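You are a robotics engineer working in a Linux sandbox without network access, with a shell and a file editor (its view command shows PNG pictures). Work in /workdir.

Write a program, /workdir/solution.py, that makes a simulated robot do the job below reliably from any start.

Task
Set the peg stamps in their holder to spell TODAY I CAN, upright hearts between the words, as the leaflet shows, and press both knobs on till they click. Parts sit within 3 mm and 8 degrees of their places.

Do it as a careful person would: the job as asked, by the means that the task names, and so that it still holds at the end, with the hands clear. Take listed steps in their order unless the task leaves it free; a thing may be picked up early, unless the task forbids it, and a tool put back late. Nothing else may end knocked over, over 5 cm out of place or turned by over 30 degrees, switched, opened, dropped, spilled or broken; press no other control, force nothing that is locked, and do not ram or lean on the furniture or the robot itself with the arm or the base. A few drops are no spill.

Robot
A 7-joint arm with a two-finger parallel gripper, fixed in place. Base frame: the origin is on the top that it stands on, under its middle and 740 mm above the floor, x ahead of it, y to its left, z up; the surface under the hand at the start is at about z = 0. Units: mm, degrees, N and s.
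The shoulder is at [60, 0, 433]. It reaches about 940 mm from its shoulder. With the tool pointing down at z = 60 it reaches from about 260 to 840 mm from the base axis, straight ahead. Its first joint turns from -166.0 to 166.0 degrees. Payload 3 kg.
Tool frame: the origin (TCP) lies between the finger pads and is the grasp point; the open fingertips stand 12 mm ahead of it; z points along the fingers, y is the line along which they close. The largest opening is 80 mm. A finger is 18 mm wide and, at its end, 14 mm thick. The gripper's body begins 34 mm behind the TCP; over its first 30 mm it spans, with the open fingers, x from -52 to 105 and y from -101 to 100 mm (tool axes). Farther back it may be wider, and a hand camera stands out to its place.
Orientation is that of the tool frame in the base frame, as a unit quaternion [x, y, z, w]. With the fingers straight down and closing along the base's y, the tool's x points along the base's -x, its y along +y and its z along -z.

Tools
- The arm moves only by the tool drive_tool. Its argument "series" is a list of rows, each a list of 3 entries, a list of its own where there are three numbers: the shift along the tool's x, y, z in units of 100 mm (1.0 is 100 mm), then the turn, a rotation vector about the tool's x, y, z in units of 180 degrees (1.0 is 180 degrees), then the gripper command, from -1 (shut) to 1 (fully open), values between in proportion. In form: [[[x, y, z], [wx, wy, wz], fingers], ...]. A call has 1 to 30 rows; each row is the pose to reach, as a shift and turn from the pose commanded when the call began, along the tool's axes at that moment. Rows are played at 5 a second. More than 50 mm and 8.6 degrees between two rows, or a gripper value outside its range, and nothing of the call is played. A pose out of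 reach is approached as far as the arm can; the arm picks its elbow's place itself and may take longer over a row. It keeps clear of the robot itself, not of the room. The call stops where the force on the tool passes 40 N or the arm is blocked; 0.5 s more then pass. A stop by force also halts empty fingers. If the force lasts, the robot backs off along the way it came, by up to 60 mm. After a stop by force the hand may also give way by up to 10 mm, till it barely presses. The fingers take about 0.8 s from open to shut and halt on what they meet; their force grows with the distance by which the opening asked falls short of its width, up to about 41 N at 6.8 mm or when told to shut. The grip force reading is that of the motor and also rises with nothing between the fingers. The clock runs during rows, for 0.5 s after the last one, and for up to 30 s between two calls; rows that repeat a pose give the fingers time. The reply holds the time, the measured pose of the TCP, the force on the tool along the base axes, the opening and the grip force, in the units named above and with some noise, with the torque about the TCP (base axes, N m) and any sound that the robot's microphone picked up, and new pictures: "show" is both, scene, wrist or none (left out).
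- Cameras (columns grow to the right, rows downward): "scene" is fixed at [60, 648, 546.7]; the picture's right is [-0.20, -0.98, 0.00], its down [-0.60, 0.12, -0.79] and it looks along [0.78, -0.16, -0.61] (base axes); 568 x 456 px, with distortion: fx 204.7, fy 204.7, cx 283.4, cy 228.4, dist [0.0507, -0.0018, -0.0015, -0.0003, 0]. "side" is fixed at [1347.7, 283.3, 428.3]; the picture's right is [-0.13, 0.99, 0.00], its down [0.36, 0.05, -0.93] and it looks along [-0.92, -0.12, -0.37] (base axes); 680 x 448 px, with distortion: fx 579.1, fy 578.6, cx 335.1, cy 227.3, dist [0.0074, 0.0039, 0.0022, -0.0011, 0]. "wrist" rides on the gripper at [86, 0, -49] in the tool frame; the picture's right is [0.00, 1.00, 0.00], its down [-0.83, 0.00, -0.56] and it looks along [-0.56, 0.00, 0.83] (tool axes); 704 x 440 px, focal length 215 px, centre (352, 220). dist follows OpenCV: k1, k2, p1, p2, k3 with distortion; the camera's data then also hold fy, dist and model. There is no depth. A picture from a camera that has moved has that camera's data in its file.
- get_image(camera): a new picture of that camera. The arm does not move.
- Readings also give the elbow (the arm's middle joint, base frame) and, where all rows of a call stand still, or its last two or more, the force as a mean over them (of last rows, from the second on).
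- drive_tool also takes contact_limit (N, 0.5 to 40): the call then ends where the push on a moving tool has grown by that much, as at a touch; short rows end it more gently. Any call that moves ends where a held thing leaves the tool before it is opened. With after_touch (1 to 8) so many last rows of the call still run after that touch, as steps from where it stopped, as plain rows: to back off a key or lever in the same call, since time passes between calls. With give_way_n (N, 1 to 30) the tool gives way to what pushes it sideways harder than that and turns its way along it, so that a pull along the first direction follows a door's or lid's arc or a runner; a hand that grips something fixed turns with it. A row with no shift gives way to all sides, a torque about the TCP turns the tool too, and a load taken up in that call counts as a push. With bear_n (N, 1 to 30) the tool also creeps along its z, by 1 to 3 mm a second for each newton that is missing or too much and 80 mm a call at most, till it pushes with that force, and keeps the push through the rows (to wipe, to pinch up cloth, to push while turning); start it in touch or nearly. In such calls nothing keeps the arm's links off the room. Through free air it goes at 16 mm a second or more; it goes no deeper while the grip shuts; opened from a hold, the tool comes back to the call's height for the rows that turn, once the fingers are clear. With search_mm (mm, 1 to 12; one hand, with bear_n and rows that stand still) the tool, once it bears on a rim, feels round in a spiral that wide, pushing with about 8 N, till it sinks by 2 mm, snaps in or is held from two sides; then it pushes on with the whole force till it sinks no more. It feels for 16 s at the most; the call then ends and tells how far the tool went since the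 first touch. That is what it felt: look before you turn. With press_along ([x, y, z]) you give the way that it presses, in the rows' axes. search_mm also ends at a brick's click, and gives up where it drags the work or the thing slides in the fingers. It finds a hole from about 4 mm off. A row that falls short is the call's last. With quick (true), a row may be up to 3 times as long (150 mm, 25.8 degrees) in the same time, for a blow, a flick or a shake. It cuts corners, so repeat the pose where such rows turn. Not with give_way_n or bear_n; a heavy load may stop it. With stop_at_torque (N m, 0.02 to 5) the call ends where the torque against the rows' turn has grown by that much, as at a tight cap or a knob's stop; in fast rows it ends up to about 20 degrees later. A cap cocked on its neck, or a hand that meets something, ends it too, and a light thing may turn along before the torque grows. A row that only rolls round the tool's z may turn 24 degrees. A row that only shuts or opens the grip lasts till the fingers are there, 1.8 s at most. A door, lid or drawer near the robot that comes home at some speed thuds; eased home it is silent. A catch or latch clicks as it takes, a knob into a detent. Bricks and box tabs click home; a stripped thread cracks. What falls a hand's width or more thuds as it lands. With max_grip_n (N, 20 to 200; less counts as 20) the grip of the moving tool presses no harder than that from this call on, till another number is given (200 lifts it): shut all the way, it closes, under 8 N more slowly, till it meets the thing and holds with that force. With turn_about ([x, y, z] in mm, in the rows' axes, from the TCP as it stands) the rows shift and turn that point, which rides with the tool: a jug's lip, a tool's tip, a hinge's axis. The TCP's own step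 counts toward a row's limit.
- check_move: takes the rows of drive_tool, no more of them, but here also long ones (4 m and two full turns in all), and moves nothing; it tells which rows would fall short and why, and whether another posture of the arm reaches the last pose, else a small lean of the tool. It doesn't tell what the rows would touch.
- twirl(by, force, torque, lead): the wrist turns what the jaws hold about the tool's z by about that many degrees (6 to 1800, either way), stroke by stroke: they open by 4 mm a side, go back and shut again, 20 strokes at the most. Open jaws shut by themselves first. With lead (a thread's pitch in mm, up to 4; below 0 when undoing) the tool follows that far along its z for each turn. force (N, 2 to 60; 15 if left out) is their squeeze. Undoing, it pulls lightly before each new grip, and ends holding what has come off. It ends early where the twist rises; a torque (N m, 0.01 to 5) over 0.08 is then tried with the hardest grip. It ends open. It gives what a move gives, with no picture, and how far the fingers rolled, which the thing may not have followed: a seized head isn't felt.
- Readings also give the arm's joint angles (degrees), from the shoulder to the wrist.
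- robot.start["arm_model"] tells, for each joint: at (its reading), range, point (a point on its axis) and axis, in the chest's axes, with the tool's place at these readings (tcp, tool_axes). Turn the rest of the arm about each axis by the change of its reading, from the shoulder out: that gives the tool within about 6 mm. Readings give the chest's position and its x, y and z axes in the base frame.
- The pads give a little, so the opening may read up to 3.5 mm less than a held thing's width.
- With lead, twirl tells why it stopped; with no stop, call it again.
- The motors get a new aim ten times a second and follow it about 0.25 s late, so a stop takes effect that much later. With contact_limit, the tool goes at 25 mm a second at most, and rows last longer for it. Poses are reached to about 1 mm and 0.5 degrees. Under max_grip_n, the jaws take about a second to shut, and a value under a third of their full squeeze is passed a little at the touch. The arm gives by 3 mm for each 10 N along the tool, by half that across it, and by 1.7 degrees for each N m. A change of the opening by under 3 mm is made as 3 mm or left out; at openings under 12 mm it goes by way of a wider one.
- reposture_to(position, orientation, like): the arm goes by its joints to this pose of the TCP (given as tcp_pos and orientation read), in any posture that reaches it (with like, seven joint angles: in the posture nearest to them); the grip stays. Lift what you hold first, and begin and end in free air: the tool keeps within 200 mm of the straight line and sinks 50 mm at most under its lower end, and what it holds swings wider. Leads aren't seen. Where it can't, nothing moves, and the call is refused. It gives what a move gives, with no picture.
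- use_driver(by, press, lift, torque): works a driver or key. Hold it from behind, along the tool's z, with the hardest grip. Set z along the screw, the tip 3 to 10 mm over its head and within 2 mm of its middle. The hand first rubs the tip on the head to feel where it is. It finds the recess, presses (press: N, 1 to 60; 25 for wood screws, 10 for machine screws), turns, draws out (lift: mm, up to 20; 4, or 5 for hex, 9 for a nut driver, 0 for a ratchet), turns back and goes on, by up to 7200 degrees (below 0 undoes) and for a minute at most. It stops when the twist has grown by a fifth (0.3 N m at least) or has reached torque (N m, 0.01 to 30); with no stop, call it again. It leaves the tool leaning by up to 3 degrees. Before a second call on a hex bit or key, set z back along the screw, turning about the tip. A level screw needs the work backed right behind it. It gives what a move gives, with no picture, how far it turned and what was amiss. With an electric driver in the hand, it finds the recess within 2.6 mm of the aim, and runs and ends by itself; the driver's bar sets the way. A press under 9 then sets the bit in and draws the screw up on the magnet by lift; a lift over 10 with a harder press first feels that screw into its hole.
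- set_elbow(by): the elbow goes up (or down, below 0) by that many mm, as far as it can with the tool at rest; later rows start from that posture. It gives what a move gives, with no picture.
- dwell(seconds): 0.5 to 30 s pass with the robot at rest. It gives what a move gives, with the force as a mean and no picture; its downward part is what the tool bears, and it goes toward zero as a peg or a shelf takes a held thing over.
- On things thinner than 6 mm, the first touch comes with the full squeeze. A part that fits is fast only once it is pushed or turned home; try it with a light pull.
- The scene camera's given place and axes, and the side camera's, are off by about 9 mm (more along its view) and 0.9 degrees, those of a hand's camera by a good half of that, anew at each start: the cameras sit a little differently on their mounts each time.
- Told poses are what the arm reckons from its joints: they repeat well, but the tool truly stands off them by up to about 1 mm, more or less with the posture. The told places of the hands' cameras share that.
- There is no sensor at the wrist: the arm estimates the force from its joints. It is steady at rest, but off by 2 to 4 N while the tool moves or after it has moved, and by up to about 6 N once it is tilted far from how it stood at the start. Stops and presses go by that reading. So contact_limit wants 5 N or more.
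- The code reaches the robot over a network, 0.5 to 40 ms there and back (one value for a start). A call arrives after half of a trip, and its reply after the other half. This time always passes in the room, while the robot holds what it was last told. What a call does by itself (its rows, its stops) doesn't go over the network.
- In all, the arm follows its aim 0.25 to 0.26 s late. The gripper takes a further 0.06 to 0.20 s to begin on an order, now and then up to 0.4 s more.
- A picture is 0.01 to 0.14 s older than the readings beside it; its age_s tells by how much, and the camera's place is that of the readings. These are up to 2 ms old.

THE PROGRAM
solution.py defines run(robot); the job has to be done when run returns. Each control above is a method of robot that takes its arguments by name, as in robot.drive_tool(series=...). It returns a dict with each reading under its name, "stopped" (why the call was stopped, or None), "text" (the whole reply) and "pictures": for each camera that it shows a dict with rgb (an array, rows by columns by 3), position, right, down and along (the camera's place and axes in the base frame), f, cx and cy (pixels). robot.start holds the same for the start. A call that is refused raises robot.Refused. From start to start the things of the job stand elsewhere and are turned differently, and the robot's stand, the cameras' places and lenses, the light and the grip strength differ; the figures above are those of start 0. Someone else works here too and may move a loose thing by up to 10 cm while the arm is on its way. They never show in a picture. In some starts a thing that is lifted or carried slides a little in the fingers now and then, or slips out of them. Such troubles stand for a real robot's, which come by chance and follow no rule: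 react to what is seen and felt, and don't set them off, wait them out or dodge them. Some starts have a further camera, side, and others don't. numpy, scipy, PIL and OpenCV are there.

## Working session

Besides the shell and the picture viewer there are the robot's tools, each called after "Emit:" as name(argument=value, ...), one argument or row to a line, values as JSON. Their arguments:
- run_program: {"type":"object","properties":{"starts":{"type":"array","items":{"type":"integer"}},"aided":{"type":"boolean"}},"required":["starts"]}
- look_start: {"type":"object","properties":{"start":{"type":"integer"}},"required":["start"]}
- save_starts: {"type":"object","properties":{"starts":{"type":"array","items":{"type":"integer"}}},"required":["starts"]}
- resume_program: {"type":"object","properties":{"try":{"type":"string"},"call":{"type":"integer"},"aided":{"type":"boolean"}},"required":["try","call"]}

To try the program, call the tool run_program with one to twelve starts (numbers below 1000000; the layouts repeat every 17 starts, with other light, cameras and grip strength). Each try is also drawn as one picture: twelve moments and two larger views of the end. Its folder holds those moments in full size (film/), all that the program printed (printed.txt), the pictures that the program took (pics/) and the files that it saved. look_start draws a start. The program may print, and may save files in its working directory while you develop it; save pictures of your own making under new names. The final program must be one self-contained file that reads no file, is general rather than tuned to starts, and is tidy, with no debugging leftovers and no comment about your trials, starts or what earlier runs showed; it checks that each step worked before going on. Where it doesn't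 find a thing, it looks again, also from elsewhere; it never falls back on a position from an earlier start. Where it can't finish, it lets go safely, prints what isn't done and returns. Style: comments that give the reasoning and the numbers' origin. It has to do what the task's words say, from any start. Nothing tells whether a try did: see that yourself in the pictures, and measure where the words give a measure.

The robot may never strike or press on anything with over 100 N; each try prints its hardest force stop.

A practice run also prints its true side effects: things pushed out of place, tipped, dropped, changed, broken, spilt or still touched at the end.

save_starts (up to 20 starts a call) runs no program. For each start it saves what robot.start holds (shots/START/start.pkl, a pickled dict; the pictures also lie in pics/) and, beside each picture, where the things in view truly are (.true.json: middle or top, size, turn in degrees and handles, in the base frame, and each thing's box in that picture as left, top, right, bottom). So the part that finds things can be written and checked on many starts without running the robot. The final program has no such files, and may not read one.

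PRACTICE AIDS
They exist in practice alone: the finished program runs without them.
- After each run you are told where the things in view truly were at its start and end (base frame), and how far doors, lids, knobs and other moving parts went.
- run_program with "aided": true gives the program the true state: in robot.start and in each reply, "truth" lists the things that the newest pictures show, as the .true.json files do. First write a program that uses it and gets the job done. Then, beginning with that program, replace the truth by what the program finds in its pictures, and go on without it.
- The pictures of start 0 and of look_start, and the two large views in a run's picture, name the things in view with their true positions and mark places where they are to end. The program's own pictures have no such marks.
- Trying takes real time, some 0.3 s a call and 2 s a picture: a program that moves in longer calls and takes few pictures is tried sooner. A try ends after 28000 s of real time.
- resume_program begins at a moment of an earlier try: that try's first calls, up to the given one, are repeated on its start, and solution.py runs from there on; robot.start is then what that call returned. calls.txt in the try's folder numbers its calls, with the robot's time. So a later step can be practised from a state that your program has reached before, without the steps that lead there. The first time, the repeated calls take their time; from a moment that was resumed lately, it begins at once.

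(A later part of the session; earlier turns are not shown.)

```bash
cd /workdir && wc -l src/* && cat mk.sh dbg.py dev.py && cat src/00_head.py src/10_view.py
```

```text
  126 src/00_head.py
  194 src/10_view.py
  118 src/20_holder.py
  291 src/30_parts.py
  162 src/40_arm.py
  146 src/50_scene.py
  527 src/60_job.py
 1564 total
#!/bin/bash
# usage: mk.sh [extra files...]
cd /workdir; cat src/[0-9]*.py "$@" > solution.py; python3 -m py_compile solution.py && wc -l solution.py


# ---- development only
import pickle as _pk, builtins as _bi
_LOGF=open('log.txt','w')
def dbg(*a): _bi.print(*a,file=_LOGF,flush=True)
np.set_printoptions(suppress=True,precision=2,linewidth=200)
_STD=('stopped','text','time','tcp_pos','orientation','force','wrist_torque','finger_gap','gripper_force','joint angles','elbow','chest position','chest axes','truth','pictures',"joints allow a turn about the tool's z of",'stops so far')
_drive=Arm.drive
def _d(self,poses,**o):
    r=_drive(self,poses,**o); g=self.reading; m=self.measured; t=poses[-1]
    extra={k:v for k,v in g.items() if k not in _STD and not k.startswith('stopped in') and k!='mean force'}
    dbg('  mv t%.0f'%g['time'],t.at.round(1),round(t.yaw,1),round(t.tilt,1),'err',(m.at-t.at).round(1),'F',g['force'],'gap',g['finger_gap'],g['gripper_force'],'q',np.round(g['joint angles']).astype(int).tolist(),o or '',(r or '')[:70],extra or '')
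    return r
Arm.drive=_d
_st=Arm.straighten
def _s(self):
    q=self.joints; _st(self)
    if abs(q-self.joints).max()>0: dbg('  straighten',q.round(),self.joints.round(),(self.measured.at-self.pose.at).round(1))
Arm.straighten=_s
_look=Surveyor.look; _LOG=[]
def _l(self,*a,**k):
    got={}; rb=self.robot
    class P:
        def __getattr__(s,n): return getattr(rb,n)
        def get_image(s,**kw): got.update(rb.get_image(**kw)); return got
    self.robot=P()
    try: v=_look(self,*a,**k)
    finally: self.robot=rb
    dbg('  pic',len(_LOG))
    _pk.dump(dict(pic=got['pictures']['wrist'],gap=self.arm.gap,mount=self.mount,gains=self.gains,hold=self.hold and tuple(self.hold),truth=got.get('truth'),t=self.arm.reading['time'],holder=self.scene.holder and tuple(self.scene.holder),board=self.scene.board and tuple(self.scene.board)),open('v%03d.pkl'%len(_LOG),'wb'))
    v.truth=got.get('truth')
    if self.hold and v.truth:
        P=self.hold.part_at(self.arm.measured); t=min(v.truth,key=lambda t:np.linalg.norm(P.middle-t['centre']))
        dbg('  true held',t['name'],P.pose.to_local(t['centre'])+[0,0,15.5],'yaw',round(wrap(t['yaw']-P.pose.yaw,90)),'tilt',t['tilt'],'exp',round(P.pose.tilt))
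    _LOG.append(1)
    return v
Surveyor.look=_l
import glob,json,pickle,os,sys
for _f in sorted(glob.glob('/workdir/src/[0-9]*.py')): exec(compile(open(_f).read(),_f,'exec'))
def truth(s):
    seen={}
    for f in sorted(glob.glob(f'/workdir/shots/{s}/pics/*.true.json')):
        for t in json.load(open(f))['things']: seen[(t['name'],tuple(t['centre']))]=t
    return list(seen.values())
def start(s): return pickle.load(open(f'/workdir/shots/{s}/start.pkl','rb'))
def loadpic(path):
    p=json.load(open(path.replace('.png','.json'))); p['rgb']=cv2.imread(path)[:,:,::-1].copy(); return p
CAMAX=np.array([[0,1,0],[-.8272,0,-.562],[-.562,0,.8272]]).T
def tool_of(v):
    R=v.told_axes@CAMAX.T
    return ToolPose(v.told_place-R@CAMERA,angle_of(R[:,1])+90,np.degrees(np.arctan2(R[2,0],-R[2,2])))
def bright(im,g=.6): return (255*(np.clip(im,0,255)/255.)**g).astype('u1')
def runviews(d,mount=None,sel=None):
    F=sorted(glob.glob(f'/workdir/runs/{d}/v*.pkl'))
    R=[pickle.load(open(f,'rb')) for f in F]
    m=mount
    if m is None: m=np.load(f'/workdir/runs/{d}/mount.npy') if os.path.exists(f'/workdir/runs/{d}/mount.npy') else R[-1]['mount']
    g=R[-1].get('gains')
    if g is None: g=white_balance([View(r['pic']) for r in R[:2]],Pose(*R[-1]['board']))
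    out=[]
    for i,r in enumerate(R):
        if sel is not None and i not in sel: out.append(None); continue
        v=View(r['pic'],m,g); v.hide_hand(tool_of(v),r['gap'],4); v.rec=r; out.append(v)
    return out
def tname(t):
    n=t['name']
    return 'knob' if 'knob' in n else '*' if 'heart' in n else n.split()[1].upper() if n.startswith('letter') else None
def sheet(ims,n,path='v/a.png'):
    ims=list(ims); ims+=[ims[0]*0]*(-len(ims)%n)
    cv2.imwrite(path,np.vstack([np.hstack(ims[i:i+n]) for i in range(0,len(ims),n)])[...,::-1] if ims[0].ndim==3 else np.vstack([np.hstack(ims[i:i+n]) for i in range(0,len(ims),n)]))

def dbg(*a):
    if os.environ.get('DBG'): print(*a)
np.set_printoptions(suppress=True,precision=2,linewidth=200)
def over(v,pose,kind,S=5,h=50,g=.5):
    u=v.project(pose.to_base([0,0,-12])).round().astype(int); x0,y0=u[0]-h,u[1]-h
    im=cv2.warpAffine(bright(v.rgb,g),np.array([[S,0,-x0*S],[0,S,-y0*S]],float),(2*h*S,2*h*S),flags=cv2.INTER_CUBIC)
    m=outline(v,pose,SOLIDS[kind],1.5)[:,0]
    if kind=='stamp': m=np.r_[m,LABEL_EDGES[:,0]]
    for a in (v.project(pose.to_base(m))-[x0,y0])*S: cv2.circle(im,tuple(int(round(k)) for k in a),1,(255,255,0),-1)
    return im
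"""Set the peg stamps in their holder to spell TODAY I CAN, then press both knobs on.

The wrist camera does the measuring. It is calibrated against the holder first; then each part is
looked at again just before it is taken, measured in the fingers, and set down by feel.
Units are mm, degrees and N, in the robot's base frame unless a comment says otherwise.
"""
from collections import namedtuple
from itertools import islice, product

import cv2
import numpy as np
from scipy.optimize import least_squares
from scipy.spatial.transform import Rotation

PHRASE = "TODAY*I*CAN"  # * is a heart; the leaflet fills the holes from left to right

# Sizes of the things, measured with the calibrated wrist camera.
BOARD_TOP = 6.0
BOARD_SIZE = (800.0, 330.0)
BAR_SIZE = (364.0, 48.0)  # the holder, a bar with a row of square holes and a pin at each end
BAR_TOP = 22.0
PITCH, HOLE = 25.0, 19.0
PIN_X, PIN, PIN_HEIGHT = 162.0, 8.0, 10.0
PART_HEIGHT = 31.0  # stamps and knobs alike
PART_TOP = BOARD_TOP + PART_HEIGHT
HEAD, HEAD_HEIGHT, PEG, LABEL = 23.0, 16.0, 17.6, 20.4
KNOB, STEM = 29.0, 19.8

# The hand, in tool axes, from the robot's description.
CAMERA = np.array([86.0, 0.0, -49.0])
TIP, FINGER_WIDTH, FINGER_THICKNESS, BODY = 12.0, 18.0, 14.0, -34.0
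STAND = ((-230.0, 140.0), (-125.0, 220.0), 100.0)  # x range, y range and top of the robot's own plate


class Trouble(Exception):
    """A step did not work out."""


class Lost(Trouble):
    """A part has left the fingers or the place where it was; spot is where to start looking."""

    def __init__(self, why, spot):
        super().__init__(why)
        self.spot = np.array([spot[0], spot[1], BOARD_TOP + HEAD / 2])


# ---------------------------------------------------------------- geometry

def turn(vector):
    """Rotation matrix of a rotation vector in radians."""
    return cv2.Rodrigues(np.asarray(vector, float))[0]


def turn_vector(matrix):
    return Rotation.from_matrix(matrix).as_rotvec()


def about_z(angle):
    return turn([0, 0, np.radians(angle)])


def heading(angle):
    return about_z(angle)[:, 0]


def angle_of(vector):
    return np.degrees(np.arctan2(vector[1], vector[0]))


def wrap(angle, period=360):
    return (angle + period / 2) % period - period / 2


def apart(a, b):
    """Distance as seen from above."""
    return float(np.hypot(a[0] - b[0], a[1] - b[1]))


def lattice(xs, ys, zs):
    return np.array(list(product(xs, ys, zs)), float)


def raster(half_x, half_y, step, z=0.0):
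    """A level grid of points about the origin, laid out like a picture with y upward."""
    xs = np.arange(-round(half_x / step), round(half_x / step) + 1) * step
    ys = np.arange(round(half_y / step), -round(half_y / step) - 1, -1) * step
    return np.stack(np.broadcast_arrays(xs[None], ys[:, None], z), -1)


def box_distance(points, low, high):
    """Distance of points from a box that is square to their axes; negative inside."""
    beyond = np.maximum(np.asarray(low) - points, points - np.asarray(high))
    return np.linalg.norm(np.maximum(beyond, 0), axis=-1) + np.minimum(beyond.max(-1), 0)


class Pose(namedtuple("Pose", "at yaw tilt")):
    """A place with axes that are turned about z by yaw and then about their own y by tilt."""

    def __new__(cls, at, yaw, tilt=0.0):
        return super().__new__(cls, np.array(at, float), float(yaw), float(tilt))

    @property
    def axes(self):
        return about_z(self.yaw) @ turn([0, np.radians(self.tilt), 0])

    def to_base(self, points):
        return np.asarray(points, float) @ self.axes.T + self.at

    def to_local(self, points):
        return (np.asarray(points, float) - self.at) @ self.axes

    def moved(self, shift):
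        return type(self)(self.at + shift, self.yaw, self.tilt)

    def at_height(self, z):
        return self.moved([0, 0, z - self.at[2]])


class ToolPose(Pose):
    """Fingers down with the camera's side toward yaw; a positive tilt raises the camera's side."""

    @property
    def axes(self):
        return about_z(self.yaw) @ np.diag([1.0, -1.0, -1.0]) @ turn([0, np.radians(self.tilt), 0])


# ---------------------------------------------------------------- pictures

class View:
    """One picture with the geometry of the camera that took it."""

    def __init__(self, picture, mount=np.zeros(6), gains=np.ones(3)):
        self.rgb = (picture["rgb"] * gains).astype(np.float32)
        u, _, vt = np.linalg.svd(np.array([picture[k] for k in ("right", "down", "along")]).T)
        self.told_place, self.told_axes = np.array(picture["position"], float), u @ vt
        self.focal = np.array([picture["f"], picture.get("fy", picture["f"])])
        self.centre = np.array([picture["cx"], picture["cy"]]) - 0.5
        self.dist = picture.get("dist")
        self.clear = np.ones(self.rgb.shape[:2], np.float32)  # 0 where the hand is in the way
        self.remount(mount)
        # Blurring by under a pixel takes out most of the grain and leaves edges where they are.
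        self.red, self.green, self.blue = cv2.split(cv2.GaussianBlur(self.rgb, (0, 0), 0.7))
        soft = cv2.GaussianBlur(self.rgb, (0, 0), 1.2) + 2
        self.brightness = np.median(self.green[::4, ::4])
        self.unlike_board = 0.85 * self.red - self.green  # high on wood, paper and knobs, lit or not
        # Ratios of colours, which shade does not change.
        self.tint = np.log(soft[..., 1] / soft[..., 0])  # board 0.3, grey things 0, wood -0.25
        self.wooden = (soft[..., 0] > 1.35 * soft[..., 2]).astype(np.float32)  # wood has twice as much red as blue

    def remount(self, mount):
        """Apply the camera's mounting error: a shift (mm) and a turn (degrees) in its own axes."""
        self.place = self.told_place + self.told_axes @ mount[:3]
        self.axes = self.told_axes @ turn(np.radians(mount[3:]))

    def project(self, points):
        local = (np.asarray(points, float) - self.place) @ self.axes
        depth = local[..., 2:]
        xy = np.clip(local[..., :2] / np.maximum(depth, 1e-3), -3, 3)
        if self.dist is not None:
            k1, k2, p1, p2, k3 = self.dist
            x, y = xy[..., 0], xy[..., 1]
            r2 = x * x + y * y
            gain = 1 + r2 * (k1 + r2 * (k2 + r2 * k3))
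            xy = np.stack([x * gain + 2 * p1 * x * y + p2 * (r2 + 2 * x * x),
                           y * gain + 2 * p2 * x * y + p1 * (r2 + 2 * y * y)], -1)
        return np.where(depth > 1, xy * self.focal + self.centre, -1e3)

    def sample(self, image, points):
        """The image's values at 3-D points (a list or a grid of them); 0 outside the picture."""
        uv = self.project(points).astype(np.float32)
        grid = uv if uv.ndim == 3 else uv.reshape(1, -1, 2)
        values = cv2.remap(image, grid[..., 0], grid[..., 1], cv2.INTER_LINEAR)
        return values.reshape(uv.shape[:-1] + image.shape[2:])

    def sees(self, points, clear=None):
        return self.sample(self.clear if clear is None else clear, points) > 0.99

    def sharpness(self, point, across=np.eye(3)[:2]):
        """Pixels per mm at a point, in the worse direction of the plane that two axes span."""
        steps = self.project(point + np.asarray(across)) - self.project(point)
        return np.linalg.svd(steps, compute_uv=False)[-1]

    def without(self, solids, margin=2):
        """The clear part of the picture, less convex solids (each given by its corners)."""
        clear = self.clear.copy()
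        for corners in solids:
            uv = self.project(corners)
            if uv.min() > -999:
                hull = cv2.convexHull(np.round(uv).astype(np.int32))
                cv2.fillConvexPoly(clear, hull, 0)
                cv2.polylines(clear, [hull], True, 0, 2 * margin + 1)
        return clear

    def hide_hand(self, tool, gap, margin):
        self.clear = self.without([tool.to_base(solid) for solid in finger_solids(gap)], margin)
        self.clear[int(self.project(tool.to_base([32, 0, BODY]))[1]) - margin:] = 0


def finger_solids(gap):
    """Each finger as a pad and a shank, which slants outward by 14 mm on its way to the body."""
    x, inner, outer = FINGER_WIDTH / 2, gap / 2, gap / 2 + FINGER_THICKNESS + 2
    pad = lattice([-x, x], [inner, outer], [TIP, -9])
    shank = np.r_[lattice([-x, x], [inner, outer], [-9]), lattice([-12, 12], [inner + 2, outer + 14], [BODY])]
    return [solid * [1, side, 1] for solid in (pad, shank) for side in (1, -1)]


# ---------------------------------------------------------------- fitting shapes to edges

# A model is an array of (point, tangent, outward direction) in a thing's own frame. A clue says
# where to look for it: in which view, in which image of it, and in which clear part of that.
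Clue = namedtuple("Clue", "view image model clear")
Edges = namedtuple("Edges", "pixels normals weights seen")


def rectangle_edges(half_x, half_y, spacing, centre=(0, 0, 0)):
    """The model of a level rectangle, without its corners."""
    rows = []
    for out, along, reach, half in (((0, 1, 0), (1, 0, 0), half_y, half_x), ((1, 0, 0), (0, 1, 0), half_x, half_y)):
        for side, t in product((1, -1), np.linspace(2 - half, half - 2, int(2 * half / spacing) + 1)):
            outward = side * np.array(out)
            rows.append([centre + reach * outward + t * np.array(along), along, outward])
    return np.array(rows, float)


def outline(view, pose, solids, spacing=2.0):
    """The model of the silhouette that convex solids (given by their corners) have in a view."""
    pixels = [view.project(pose.to_base(solid)).astype(np.float32) for solid in solids]
    hulls = [cv2.convexHull(uv, returnPoints=False).ravel() for uv in pixels]
    eye, models = pose.to_local(view.place), []
    for solid, hull in zip(solids, hulls):
        corners = solid[hull]
        sides = np.roll(corners, -1, axis=0) - corners
        ends = np.r_[0, np.cumsum(np.linalg.norm(sides, axis=1))]
        lengths = np.arange(spacing / 2, ends[-1], spacing)
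        k = np.searchsorted(ends, lengths) - 1
        tangents = sides[k] / np.diff(ends)[k, None]
        points = corners[k] + (lengths - ends[k])[:, None] * tangents
        outward = np.cross(tangents, eye - points)
        outward *= (np.sign((outward * (points - solid.mean(0))).sum(1)) / np.linalg.norm(outward, axis=1))[:, None]
        free = [all(cv2.pointPolygonTest(uv[h], spot, True) < -1.5 for uv, h in zip(pixels, hulls) if h is not hull)
                for spot in view.project(pose.to_base(points)).tolist()]
        models.append(np.stack([points, tangents, outward], 1)[np.array(free, bool)])
    return np.concatenate(models)


def edge_scores(clues, pose, shifts, width):
    """For a rough search: how well the image steps down across the model's edges, with the pose shifted.

    width is the distance in mm to either side of an edge. A step of a tenth of the picture's
    brightness counts in full, so that no single strong edge can outweigh the rest.
    """
    total, count = 0, 0
    for view, image, model, clear in clues:
        inner, outer = (pose.to_base(model[:, 0] + side * width * model[:, 2]) + shifts[:, None] for side in (-1, 1))
        seen = view.sees(outer, clear)
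        step = (view.sample(image, inner) - view.sample(image, outer)) / (0.1 * view.brightness)
        total, count = total + (np.clip(step, -0.5, 1) * seen).sum(1), count + 0.7 * seen.sum(1) + 0.3 * len(model)
    return total / np.maximum(count, 1)


def find_edges(clue, pose, reach):
    """Near each model point, the place where the image falls most steeply in its outward direction."""
    view, image, model, clear = clue
    points = pose.to_base(model[:, 0])
    pixels = view.project(points)
    tangents = view.project(pose.to_base(model[:, 0] + model[:, 1])) - pixels
    normals = tangents[:, ::-1] * [-1, 1] / (np.linalg.norm(tangents, axis=1)[:, None] + 1e-9)
    outward = view.project(pose.to_base(model[:, 0] + model[:, 2])) - pixels
    normals *= np.sign((outward * normals).sum(1))[:, None]
    step = 0.5
    offsets = np.arange(-reach - 0.5, reach + 0.51, step)
    lines = (pixels[:, None] + offsets[None, :, None] * normals[:, None]).astype(np.float32)
    profile = cv2.remap(image, lines[..., 0], lines[..., 1], cv2.INTER_LANCZOS4, borderMode=cv2.BORDER_REPLICATE)
    fall = (profile[:, :-2] - profile[:, 2:]) / (2 * step)
    peak = fall.argmax(1)
    inner = np.clip(peak, 1, fall.shape[1] - 2)
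    before, top, after = (fall[np.arange(len(peak)), inner + k] for k in (-1, 0, 1))
    found = offsets[inner + 1] + step / 2 * (before - after) / np.minimum(before - 2 * top + after, -1e-6)
    # Most of a picture is plain, so its median slope is grain; an edge is clearly steeper than that.
    least = 3 * np.median(abs(image[::8, 1::8] - image[::8, :-1:8])) + 0.1
    seen = view.sees(points, clear)
    good = seen & (peak == inner) & (top > least)
    weights = np.where(good, np.sqrt(np.clip(top / (3 * least), 0, 1)), 0)
    return Edges(pixels + np.where(good, found, 0)[:, None] * normals, normals, weights, seen)


def misses(clue, pose, edges):
    """How many pixels the model lies off the edges found."""
    return ((clue.view.project(pose.to_base(clue.model[:, 0])) - edges.pixels) * edges.normals).sum(1)


def agreement(clues, pose, found):
    """The share of the visible model points that lie on an edge; low if few are visible."""
    hits = sum(((abs(misses(c, pose, e)) < 1) & (e.weights > 0)).sum() for c, e in zip(clues, found))
    return hits / max(sum(e.seen.sum() for e in found), 20)


def fit_edges(clues, pose_of, spread, reaches):
    """Fit the pose pose_of(change) to the clues, looking ever closer (in pixels) to the model's edges.

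    spread is the doubt in each number of the change. Returns the pose and its agreement.
    """
    change, spread = np.zeros(len(spread)), np.asarray(spread, float)

    def errors(c, found):
        pose = pose_of(c)
        return np.concatenate([misses(clue, pose, e) * e.weights for clue, e in zip(clues, found)] + [0.5 * c / spread])

    for reach in reaches:
        found = [find_edges(clue, pose_of(change), reach) for clue in clues]
        change = least_squares(errors, change, args=(found,), loss="cauchy", f_scale=max(0.35, reach / 5),
                               xtol=1e-3, ftol=1e-3).x
    return pose_of(change), agreement(clues, pose_of(change), found)


def sliding(pose):
    """The poses near this one of a thing that can shift and turn on the board."""
    return lambda c: Pose(pose.at + [c[0], c[1], 0], pose.yaw + c[2], pose.tilt)
```

```bash
cd /workdir && cat src/20_holder.py src/30_parts.py
```

```text
# ---------------------------------------------------------------- the board and the holder

TABLE = Pose([450, 0, BOARD_TOP], 0)
TABLE_STEP = 4.0
TABLE_GRID = TABLE.to_base(raster(700, 900, TABLE_STEP))  # all that the arm can reach, and more


def green_patch(views):
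    """The largest green patch on the table, as a mask over TABLE_GRID."""
    green = np.zeros(TABLE_GRID.shape[:2], np.uint8)
    for view in views:
        # The board has 1.15 to 1.45 times as much green as red; grey things have up to 1.1 times.
        green |= (view.sample(view.tint, TABLE_GRID) > 0.1) & view.sees(TABLE_GRID) \
            & (view.sample(view.green - 0.96 * view.blue, TABLE_GRID) > 0)
    green = cv2.morphologyEx(green, cv2.MORPH_OPEN, np.ones((5, 5), np.uint8))
    count, labels, stats, _ = cv2.connectedComponentsWithStats(green)
    if count < 2:
        return green > 0
    return labels == 1 + stats[1:, cv2.CC_STAT_AREA].argmax()


def find_board(views):
    """The board's middle and long axis (either way round), and the share of its area that was seen."""
    points = TABLE_GRID[green_patch(views)][:, :2].astype(np.float32)
    if len(points) < 500:
        return None, 0.0
    (x, y), (length, width), yaw = cv2.minAreaRect(points)
    return Pose([x, y, BOARD_TOP], yaw + (90 if width > length else 0)), length * width / np.prod(BOARD_SIZE)


def white_balance(views, board):
    """Gains for red, green and blue that give the board its colour as seen next to neutral grey."""
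    grid = board.to_base(raster(350, 130, 10))
    colour = np.median(np.concatenate([view.sample(view.rgb, grid)[view.sees(grid)] for view in views]), axis=0)
    return np.array([0.74, 1, 0.88]) * colour[1] / colour


def facing_reader(board, views):
    """The board's pose with y toward the leaflet, which is where the tops of the letters belong.

    The leaflet is a white sheet behind one long edge; beyond the other edge are only wood and floor.
    """
    paper = []
    for side in (1, -1):
        strip = board.to_base(raster(350, 50, 5) + [0, side * (BOARD_SIZE[1] / 2 + 170), 0])
        count = 0
        for view in views:
            level = view.sample(view.green, board.to_base(raster(300, 120, 10)))
            if level.any():
                red, blue = view.sample(view.red, strip), view.sample(view.blue, strip)
                count += (view.sees(strip) & (blue > 0.78 * red) & (red > 1.15 * np.median(level[level > 0]))).sum()
        paper.append(count)
    return board if paper[0] >= paper[1] else Pose(board.at, board.yaw + 180)


def hole_x(index):
    return (index - (len(PHRASE) - 1) / 2) * PITCH


def holder_edges(holes):
    """The outline of the bar's top and of the given holes, in the holder's frame (origin on its top)."""
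    z = -0.5  # the edges are broken, so they show a little below the top
    rims = [rectangle_edges(HOLE / 2, HOLE / 2, 4, (hole_x(i), 0, z)) * [[1], [1], [-1]] for i in holes]
    return np.concatenate([rectangle_edges(BAR_SIZE[0] / 2, BAR_SIZE[1] / 2, 5, (0, 0, z))] + rims)


def search_holder(view, board, holes):
    """The holder's rough pose anywhere on the board: a bright bar with dark holes in a dark surround."""
    step = 2.0
    grid = board.to_base(raster(BOARD_SIZE[0] / 2, BOARD_SIZE[1] / 2 + 20, step, BAR_TOP - BOARD_TOP))
    seen = view.sees(grid).astype(np.float32)
    level = np.log(view.sample(view.red, grid) + 5) * seen
    mean = cv2.GaussianBlur(level, (0, 0), 7) / (cv2.GaussianBlur(seen, (0, 0), 7) + 1e-3)
    contrast = np.clip((level - mean) / 0.25, -1, 1) * seen
    best = (-np.inf, None)
    for yaw in np.arange(-90, 90, 2.0):
        x, y, _ = np.moveaxis(raster(200, 200, step) @ about_z(yaw), -1, 0)
        beyond = np.maximum(abs(x) - BAR_SIZE[0] / 2, abs(y) - BAR_SIZE[1] / 2)
        pattern = (beyond < 0) - (abs(beyond - 6) < 6).astype(np.float32)
        for i in range(len(PHRASE)):
            pattern[np.maximum(abs(x - hole_x(i)), abs(y)) < HOLE / 2] = -1 if i in holes else 0
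        score = cv2.filter2D(contrast, -1, pattern, borderType=cv2.BORDER_CONSTANT)
        if score.max() > best[0]:
            best = (score.max(), Pose(grid.reshape(-1, 3)[score.argmax()], board.yaw + yaw))
    return best[1]


def fit_holder(view, holder, holes, solids=(), lift=0.01):
    """Refine the holder's pose in one picture, its height being in doubt by lift; also gives the agreement."""
    clue = Clue(view, view.red, holder_edges(holes), view.without(solids))
    return fit_edges([clue], lambda c: sliding(holder)(c).moved([0, 0, c[3]]), [10, 10, 5, lift], (6, 3, 2))


def calibrate(views, holders):
    """The wrist camera's mounting error, from pictures of the holder taken from all sides.

    holders are the fits to the single pictures. With the right mounting they all agree on one pose.
    Returns the mounting error, that pose and the share of edges that agree in each picture.
    """
    clues = [Clue(view, view.red, holder_edges(range(len(PHRASE))), view.clear) for view in views]
    holder_of = sliding(Pose(np.median([h.at for h in holders], axis=0), holders[0].yaw).at_height(BAR_TOP))
    spread = np.array([6, 6, 6, 0.6, 0.6, 0.6, 20, 20, 10])  # the mounting's as told
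    change = np.zeros(9)

    def errors(c, found):
        for view in views:
            view.remount(c[:6])
        return np.concatenate([misses(clue, holder_of(c[6:]), e) * e.weights for clue, e in zip(clues, found)]
                              + [0.5 * c / spread])

    for scale in (3, 0.5, 0.35):
        found = [find_edges(clue, holder, 2) for clue, holder in zip(clues, holders)]
        change = least_squares(errors, change, args=(found,), loss="cauchy", f_scale=scale).x
        errors(change, found)
        holders = [holder_of(change[6:])] * len(views)
    return change[:6], holders[0], [agreement([clue], holders[0], [e]) for clue, e in zip(clues, found)]


# ---------------------------------------------------------------- reading the labels

def arc(x, y, radius_x, radius_y, start, end):
    angles = np.radians(np.linspace(start, end, 24))
    return list(zip(x + radius_x * np.cos(angles), y + radius_y * np.sin(angles)))


# The middle lines of the bold letters on the labels, in mm. B, E and R are spare stamps.
STROKES = {
    "T": [[(-4.8, 5.7), (4.8, 5.7)], [(0, 5.7), (0, -7)]],
    "O": [arc(0, 0, 5.45, 5.9, 0, 360)],
    "D": [[(-4.5, -5.7), (-4.5, 5.7)] + arc(-0.3, 0, 5.2, 5.7, 90, -90) + [(-4.5, -5.7)]],
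    "A": [[(-5.3, -7), (-0.4, 6.6), (0.4, 6.6), (5.3, -7)], [(-3, -2.3), (3, -2.3)]],
    "Y": [[(-4.9, 7), (0, -0.6), (4.9, 7)], [(0, -0.6), (0, -7)]],
    "I": [[(0, 7), (0, -7)]],
    "C": [arc(0.2, 0, 5.3, 5.9, 32, 328)],
    "N": [[(-4.6, -7), (-4.6, 6.6), (-3.9, 6.4), (3.9, -6.4), (4.6, -6.6), (4.6, 7)]],
    "B": [[(-4.5, 0.2)] + arc(1, 3, 3.2, 2.8, -90, 90) + [(-4.5, 5.8), (-4.5, -5.8)] + arc(1.3, -2.8, 3.5, 3, -90, 90)],
    "E": [[(4.4, 5.7), (-4, 5.7), (-4, -5.7), (4.7, -5.7)], [(-4, 0.1), (3.9, 0.1)]],
    "R": [[(-4.6, -7), (-4.6, 5.7)] + arc(1, 2.6, 3.5, 3.1, 90, -90) + [(-4.6, -0.5)], [(1.2, -0.8), (5, -7)]],
    "*": [arc(3.5, 2.9, 2.4, 2.4, -45, 180) + arc(-3.5, 2.9, 2.4, 2.4, 0, 225) + [(0, -4.6), (5.2, 1.2)]],
}
GLYPHS = list(STROKES)
HALF_TURN = ("I", "O", "N")  # these stamps look the same after a half turn, on the label and on the sides
GLYPH_GRID = raster(9, 9, 0.5)


def flatten(patch):
    """A patch without its mean and slope (shade, glare), as a unit vector: products are correlations."""
    plane = GLYPH_GRID.reshape(-1, 3) + [0, 0, 1]
    rest = patch.ravel() - plane @ (plane.T @ patch.ravel() / (plane ** 2).sum(0))
    return rest / (np.linalg.norm(rest) + 1e-6)


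def draw_glyph(glyph):
    """The glyph as it looks on GLYPH_GRID, turned by 0 to 3 quarter turns."""
    paper = np.full((181, 181), 255, np.uint8)  # 0.1 mm a pixel
    lines = [np.round(np.array(line) * [10, -10] + 90).astype(np.int32) for line in STROKES[glyph]]
    cv2.polylines(paper, lines, False, 0, 24)  # strokes are 2.4 mm wide
    if glyph == "*":
        cv2.fillPoly(paper, lines, 0)
    paper[:20] = paper[-20:] = 255  # and end square, 7 mm from the middle
    patch = cv2.GaussianBlur(paper.astype(np.float32), (0, 0), 6)[::5, ::5]
    return [flatten(np.rot90(patch, quarter)) for quarter in range(4)]


TEMPLATES = np.array([draw_glyph(glyph) for glyph in GLYPHS])


def read_label(view, pose):
    """How well the label at this pose matches each glyph at each quarter turn."""
    return TEMPLATES @ flatten(view.sample(view.green, pose.to_base(GLYPH_GRID)))


# ---------------------------------------------------------------- stamps and knobs

def block(width, top, bottom):
    return lattice([-width / 2, width / 2], [-width / 2, width / 2], [top, bottom])


def turned(*profile):
    """Points on a solid of revolution, given by its radii at some heights."""
    return np.array([radius * heading(angle) + [0, 0, z] for radius, z in profile for angle in range(0, 360, 15)])


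# Each kind of part as two convex solids. The origin is the middle of its top; a letter reads along x.
SOLIDS = {
    "stamp": [block(HEAD, 0, -HEAD_HEIGHT), np.r_[block(PEG, -HEAD_HEIGHT, -29), block(16, -29, -PART_HEIGHT)]],
    "knob": [turned((10, 0), (13.2, -1.5), (14.3, -4), (14.4, -8), (13.4, -15)),
             turned((STEM / 2, -15), (STEM / 2, -PART_HEIGHT))],
}
GREEN = 0.15  # the tint halfway between grey things and the board
LABEL_EDGES = rectangle_edges(LABEL / 2, LABEL / 2, 2.5)


class Part:
    """A stamp or a knob, with what the pictures so far say about it."""

    def __init__(self, kind, pose, sharpness=0.0, matches=None):
        self.kind, self.pose, self.sharpness = kind, pose, sharpness
        self.votes = np.zeros(TEMPLATES.shape[:2])  # by glyph, and by quarter turns from pose.yaw
        if matches is not None:
            # A label that is blurred or washed out by glare matches nothing well, and counts for little.
            self.votes = matches * (min(sharpness, 2) / (1.05 - matches.max())) ** 2

    @property
    def name(self):
        return GLYPHS[self.votes.max(1).argmax()] if self.votes.any() else self.kind

    @property
    def letter_yaw(self):
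        quarters = self.votes[self.votes.max(1).argmax()].argmax()
        return self.pose.yaw + 90 * (quarters % 2 if self.name in HALF_TURN else quarters)

    @property
    def standing(self):
        """Whether it is known to stand upright, as opposed to a part that has fallen."""
        return self.sharpness > 0

    @property
    def middle(self):
        return self.pose.to_base([0, 0, -PART_HEIGHT / 2])

    def solids(self):
        return [self.pose.to_base(solid) for solid in SOLIDS[self.kind]]

    def distance(self, points):
        """Distance of points from the prism or cylinder that encloses the part."""
        local = self.pose.to_local(points)
        if self.kind == "knob":
            local[:, 0], local[:, 1] = np.hypot(local[:, 0], local[:, 1]), 0
        half = (KNOB if self.kind == "knob" else HEAD) / 2
        return box_distance(local, (-half, -half, -PART_HEIGHT), (half, half, 0))

    def is_gone(self, view):
        inside = self.pose.to_base(lattice([-6, 0, 6], [-6, 0, 6], [-4, -12]))
        return view.sharpness(self.pose.at) > 0.5 and view.sees(inside).all() \
            and np.median(view.sample(view.tint, inside)) > GREEN

    def learn(self, seen, trust):
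        """Add a new sighting of the same part; its pose is taken over if trusted."""
        quarters = int(round((seen.pose.yaw - self.pose.yaw) / 90))
        self.votes = self.votes + np.roll(seen.votes, quarters, axis=1)
        if trust:
            self.pose = Pose(seen.pose.at, seen.pose.yaw - 90 * quarters, seen.pose.tilt)
            self.sharpness = seen.sharpness


def peaks(score, least, spacing):
    """Row and column of the local maxima above a level, the highest first."""
    rows, columns = np.nonzero((score > least) & (score == cv2.dilate(score, np.ones((spacing, spacing), np.uint8))))
    return sorted(zip(rows, columns), key=lambda spot: -score[spot])[:25]


def on_board(board, points, margin=0.0):
    return (abs(board.to_local(points)[..., :2]) < np.array(BOARD_SIZE) / 2 + margin).all(-1)


def plan_view(view, board, step, z):
    """A grid at height z, in the board's axes, round the camera's foot; and where the picture shows it well.

    Parts are looked for up to 100 mm off the board, but not on the leaflet, which has pictures of them.
    """
    foot = board.to_base(board.to_local(view.place) * [1, 1, 0] + [0, 0, z - BOARD_TOP])
    grid = Pose(foot, board.yaw).to_base(raster(280, 280, step))
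    # Beyond 300 mm a label is under 15 pixels wide, and at more than 65 degrees it is seen too flat.
    length = np.linalg.norm(grid - view.place, axis=-1)
    return grid, view.sees(grid) & (length < min(300, (view.place[2] - z) / 0.42)) & on_board(board, grid, 100) \
        & (board.to_local(grid)[..., 1] < BOARD_SIZE[1] / 2 + 15)


def grounded(view, board, point):
    """A point that was placed as if its part stood on the board; moved along the ray if it is off the board."""
    ray = point - view.place
    return point if on_board(board, point) else point - ray * BOARD_TOP / ray[2]


def fit_label(view, pose, reaches=(3, 2, 1.5)):
    """The stamp whose label lies near this pose, or None."""
    pose, share = fit_edges([Clue(view, view.blue, LABEL_EDGES, view.clear)], sliding(pose), [3, 3, 10], reaches)
    matches = read_label(view, pose)
    if share < 0.7 or matches.max() < 0.65 or not view.sees(pose.to_base(raster(10, 10, 10))).all():
        return None
    return Part("stamp", pose, view.sharpness(pose.at), matches)


def find_stamps(view, board):
    """Upright stamps: a label is bluer than the wood or board next to it on all four sides."""
    grid, shown = plan_view(view, board, 1.0, PART_TOP)
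    level = np.log(view.sample(view.blue, grid) + 5)
    best, yaws = np.zeros(level.shape, np.float32), np.zeros(level.shape)
    for yaw in range(0, 90, 10):
        sides = []
        for side in range(4):
            across, along, _ = np.moveaxis(raster(16, 16, 1.0) @ about_z(yaw + 90 * side), -1, 0)
            inner, outer = (np.clip(1.3 - abs(across - r), 0, 1) * (abs(along) < 9) for r in (8.7, 11.8))
            sides.append(cv2.filter2D(level, -1, inner / inner.sum() - outer / outer.sum()))
        score = np.min(sides, axis=0) * shown
        yaws[score > best], best = yaw, np.maximum(score, best)
    found = [fit_label(view, Pose(grounded(view, board, grid[spot]), board.yaw + yaws[spot]))
             for spot in peaks(best, 0.1, 21)]
    return [part for part in found if part]


def outline_clues(views, clears, kind, pose):
    return [Clue(view, view.unlike_board, outline(view, pose, SOLIDS[kind]), clear) for view, clear in zip(views, clears)]


def fit_outline(views, clears, kind, pose, pose_of=sliding, spread=(4, 4, 10)):
    """Fit a part's silhouette in one or more views; also gives the agreement."""
    for reaches in ((5, 3), (2, 2)):
        pose, share = fit_edges(outline_clues(views, clears, kind, pose), pose_of(pose), spread, reaches)
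    return pose, share


def find_knobs(view, board, solids):
    """Upright knobs: grey discs on the green, at the height of their widest part."""
    step = 2.0
    grid, shown = plan_view(view, board, step, PART_TOP - 8)
    clear = view.without(solids)
    grey = (abs(view.sample(view.tint, grid)) < GREEN) & view.sees(grid, clear)
    radius = np.linalg.norm(raster(26, 26, step), axis=-1)
    disc, ring = radius < 12, abs(radius - 22) < 4
    score = cv2.filter2D(grey.astype(np.float32), -1, disc / disc.sum() - ring / ring.sum())
    found = []
    for spot in peaks(cv2.GaussianBlur(score, (0, 0), 1) * shown * on_board(board, grid), 0.4, 15):
        pose, share = fit_outline([view], [clear], "knob", Pose(grid[spot], 0).at_height(PART_TOP))
        dbg("knob?", pose.at, round(share, 2), round(view.sharpness(pose.at), 1))
        if share > 0.65:
            found.append(Part("knob", pose, view.sharpness(pose.at)))
    return found


def find_strays(view, board, bar, solids):
    """Spots where something lies that is not on the map: not green on the board, or wood on the holder."""
    step = 2.0
    grid, shown = plan_view(view, board, step, BOARD_TOP + HEAD / 2)
    behind = view.place + (grid - view.place) * (view.place[2] - BOARD_TOP) / (view.place[2] - grid[0, 0, 2])
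    odd = (view.sample(view.wooden, grid) > 0.5) | (view.sample(view.tint, grid) < GREEN) & view.sees(grid, view.without([bar]))
    odd &= view.sees(grid, view.without(solids, 3)) & on_board(board, behind, -6)
    disc = np.linalg.norm(raster(12, 12, step), axis=-1) < 11
    score = cv2.GaussianBlur(cv2.filter2D(odd.astype(np.float32), -1, disc / disc.sum()), (0, 0), 2) * shown
    return [(score[spot], grid[spot]) for spot in peaks(score, 0.4, 15)]


def resting(kind, middle, yaw, tilt):
    """The pose of a part with its middle above a point and its lowest corner on the board."""
    pose = Pose([middle[0], middle[1], 0], yaw, tilt)
    pose = pose.moved(pose.axes[:, 2] * [1, 1, 0] * PART_HEIGHT / 2)
    return pose.moved([0, 0, BOARD_TOP - pose.to_base(np.concatenate(SOLIDS[kind]))[:, 2].min()])


def tumbling(pose):
    """The poses near this one of a part that may lie any way; it turns about its middle."""
    def pose_of(c):
        middle = Pose(pose.to_base([0, 0, -PART_HEIGHT / 2]) + c[:3], pose.yaw + c[3], pose.tilt + c[4])
        return middle.moved(middle.axes[:, 2] * PART_HEIGHT / 2)
    return pose_of


def fit_fallen(views, clears, spot):
    """The part that lies near a spot, from its silhouettes in several views; or None."""
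    ball = spot + lattice(*[np.linspace(-8, 8, 5)] * 3)
    kind = "stamp" if np.mean([view.sample(view.wooden, ball) for view in views]) > 0.3 else "knob"
    shifts = lattice(np.arange(-18, 19, 3), np.arange(-18, 19, 3), [0, 5, 10, BAR_TOP - BOARD_TOP, -BOARD_TOP])
    rough = []
    for tilt in range(0, 181, 30):
        for yaw in range(0, 360 if tilt % 180 else 90, 15):
            pose = resting(kind, spot, yaw, tilt)
            # Lying flat on the board is far likelier than leaning on something.
            scores = edge_scores(outline_clues(views, clears, kind, pose), pose, shifts, 2.0) \
                - 0.03 * (shifts[:, 2] != 0) - 0.03 * (tilt % 90 != 0)
            rough.append((scores.max(), pose.moved(shifts[scores.argmax()])))
    rough.sort(key=lambda r: -r[0])
    fits = [fit_outline(views, clears, kind, pose, tumbling, (4, 4, 3, 10, 8)) for _, pose in rough[:8]]
    pose, share = max(fits, key=lambda fit: fit[1])
    dbg("fallen?", kind, spot, [(round(float(r[0]), 2), r[1].yaw, r[1].tilt) for r in rough[:8]], [round(float(f[1]), 2) for f in fits], pose)
    if abs(wrap(pose.tilt, 180)) < 12:  # on its foot or on its head
        pose = tumbling(pose)([0, 0, 0, 0, -wrap(pose.tilt, 180)])
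        pose = Pose(pose.at, pose.yaw, round(pose.tilt))
    return Part(kind, pose) if share > 0.45 else None


def held_clues(view, kind, pose):
    """What shows of a held part whatever is behind it; its far side is left out."""
    edges = outline(view, pose, SOLIDS[kind], 1.5)
    everywhere = np.ones_like(view.clear)
    if kind == "knob":  # it is darker than the board and the holder, but not than the pads beside it
        return [Clue(view, -view.green, edges[abs(edges[:, 0, 1]) < 12.5], everywhere)]
    # Wood is redder than the board, the holder and the pads.
    return [Clue(view, view.red - view.blue, edges[edges[:, 0, 2] < -1], everywhere),
            Clue(view, view.blue, LABEL_EDGES[LABEL_EDGES[:, 2, 0] > -0.5], everywhere)]


def fit_held(view, kind, pose):
    """The pose of a part between the pads, which let it slide and tip in their own plane only."""
    def in_pads(base):
        return lambda c: tumbling(base)([*about_z(base.yaw) @ c[:3], 0, c[3]])

    shifts = lattice(np.arange(-10, 10.1, 1), [0], np.arange(-14, 8.1, 1)) @ about_z(pose.yaw).T
    rough = []
    for tip in range(-32, 33, 4):
        tipped = in_pads(pose)([0, 0, 0, tip])
        scores = edge_scores(held_clues(view, kind, tipped), tipped, shifts, 0.8) \
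            - 0.003 * np.linalg.norm(shifts, axis=1) - 0.001 * abs(tip)
        rough.append((scores.max(), tipped.moved(shifts[scores.argmax()])))
    rough.sort(key=lambda r: -r[0])
    fits = [fit_edges(held_clues(view, kind, start), in_pads(start), [2, 1, 2, 4], (2.5, 1.5)) for _, start in rough[:3]]
    return max(fits, key=lambda fit: fit[1])
```

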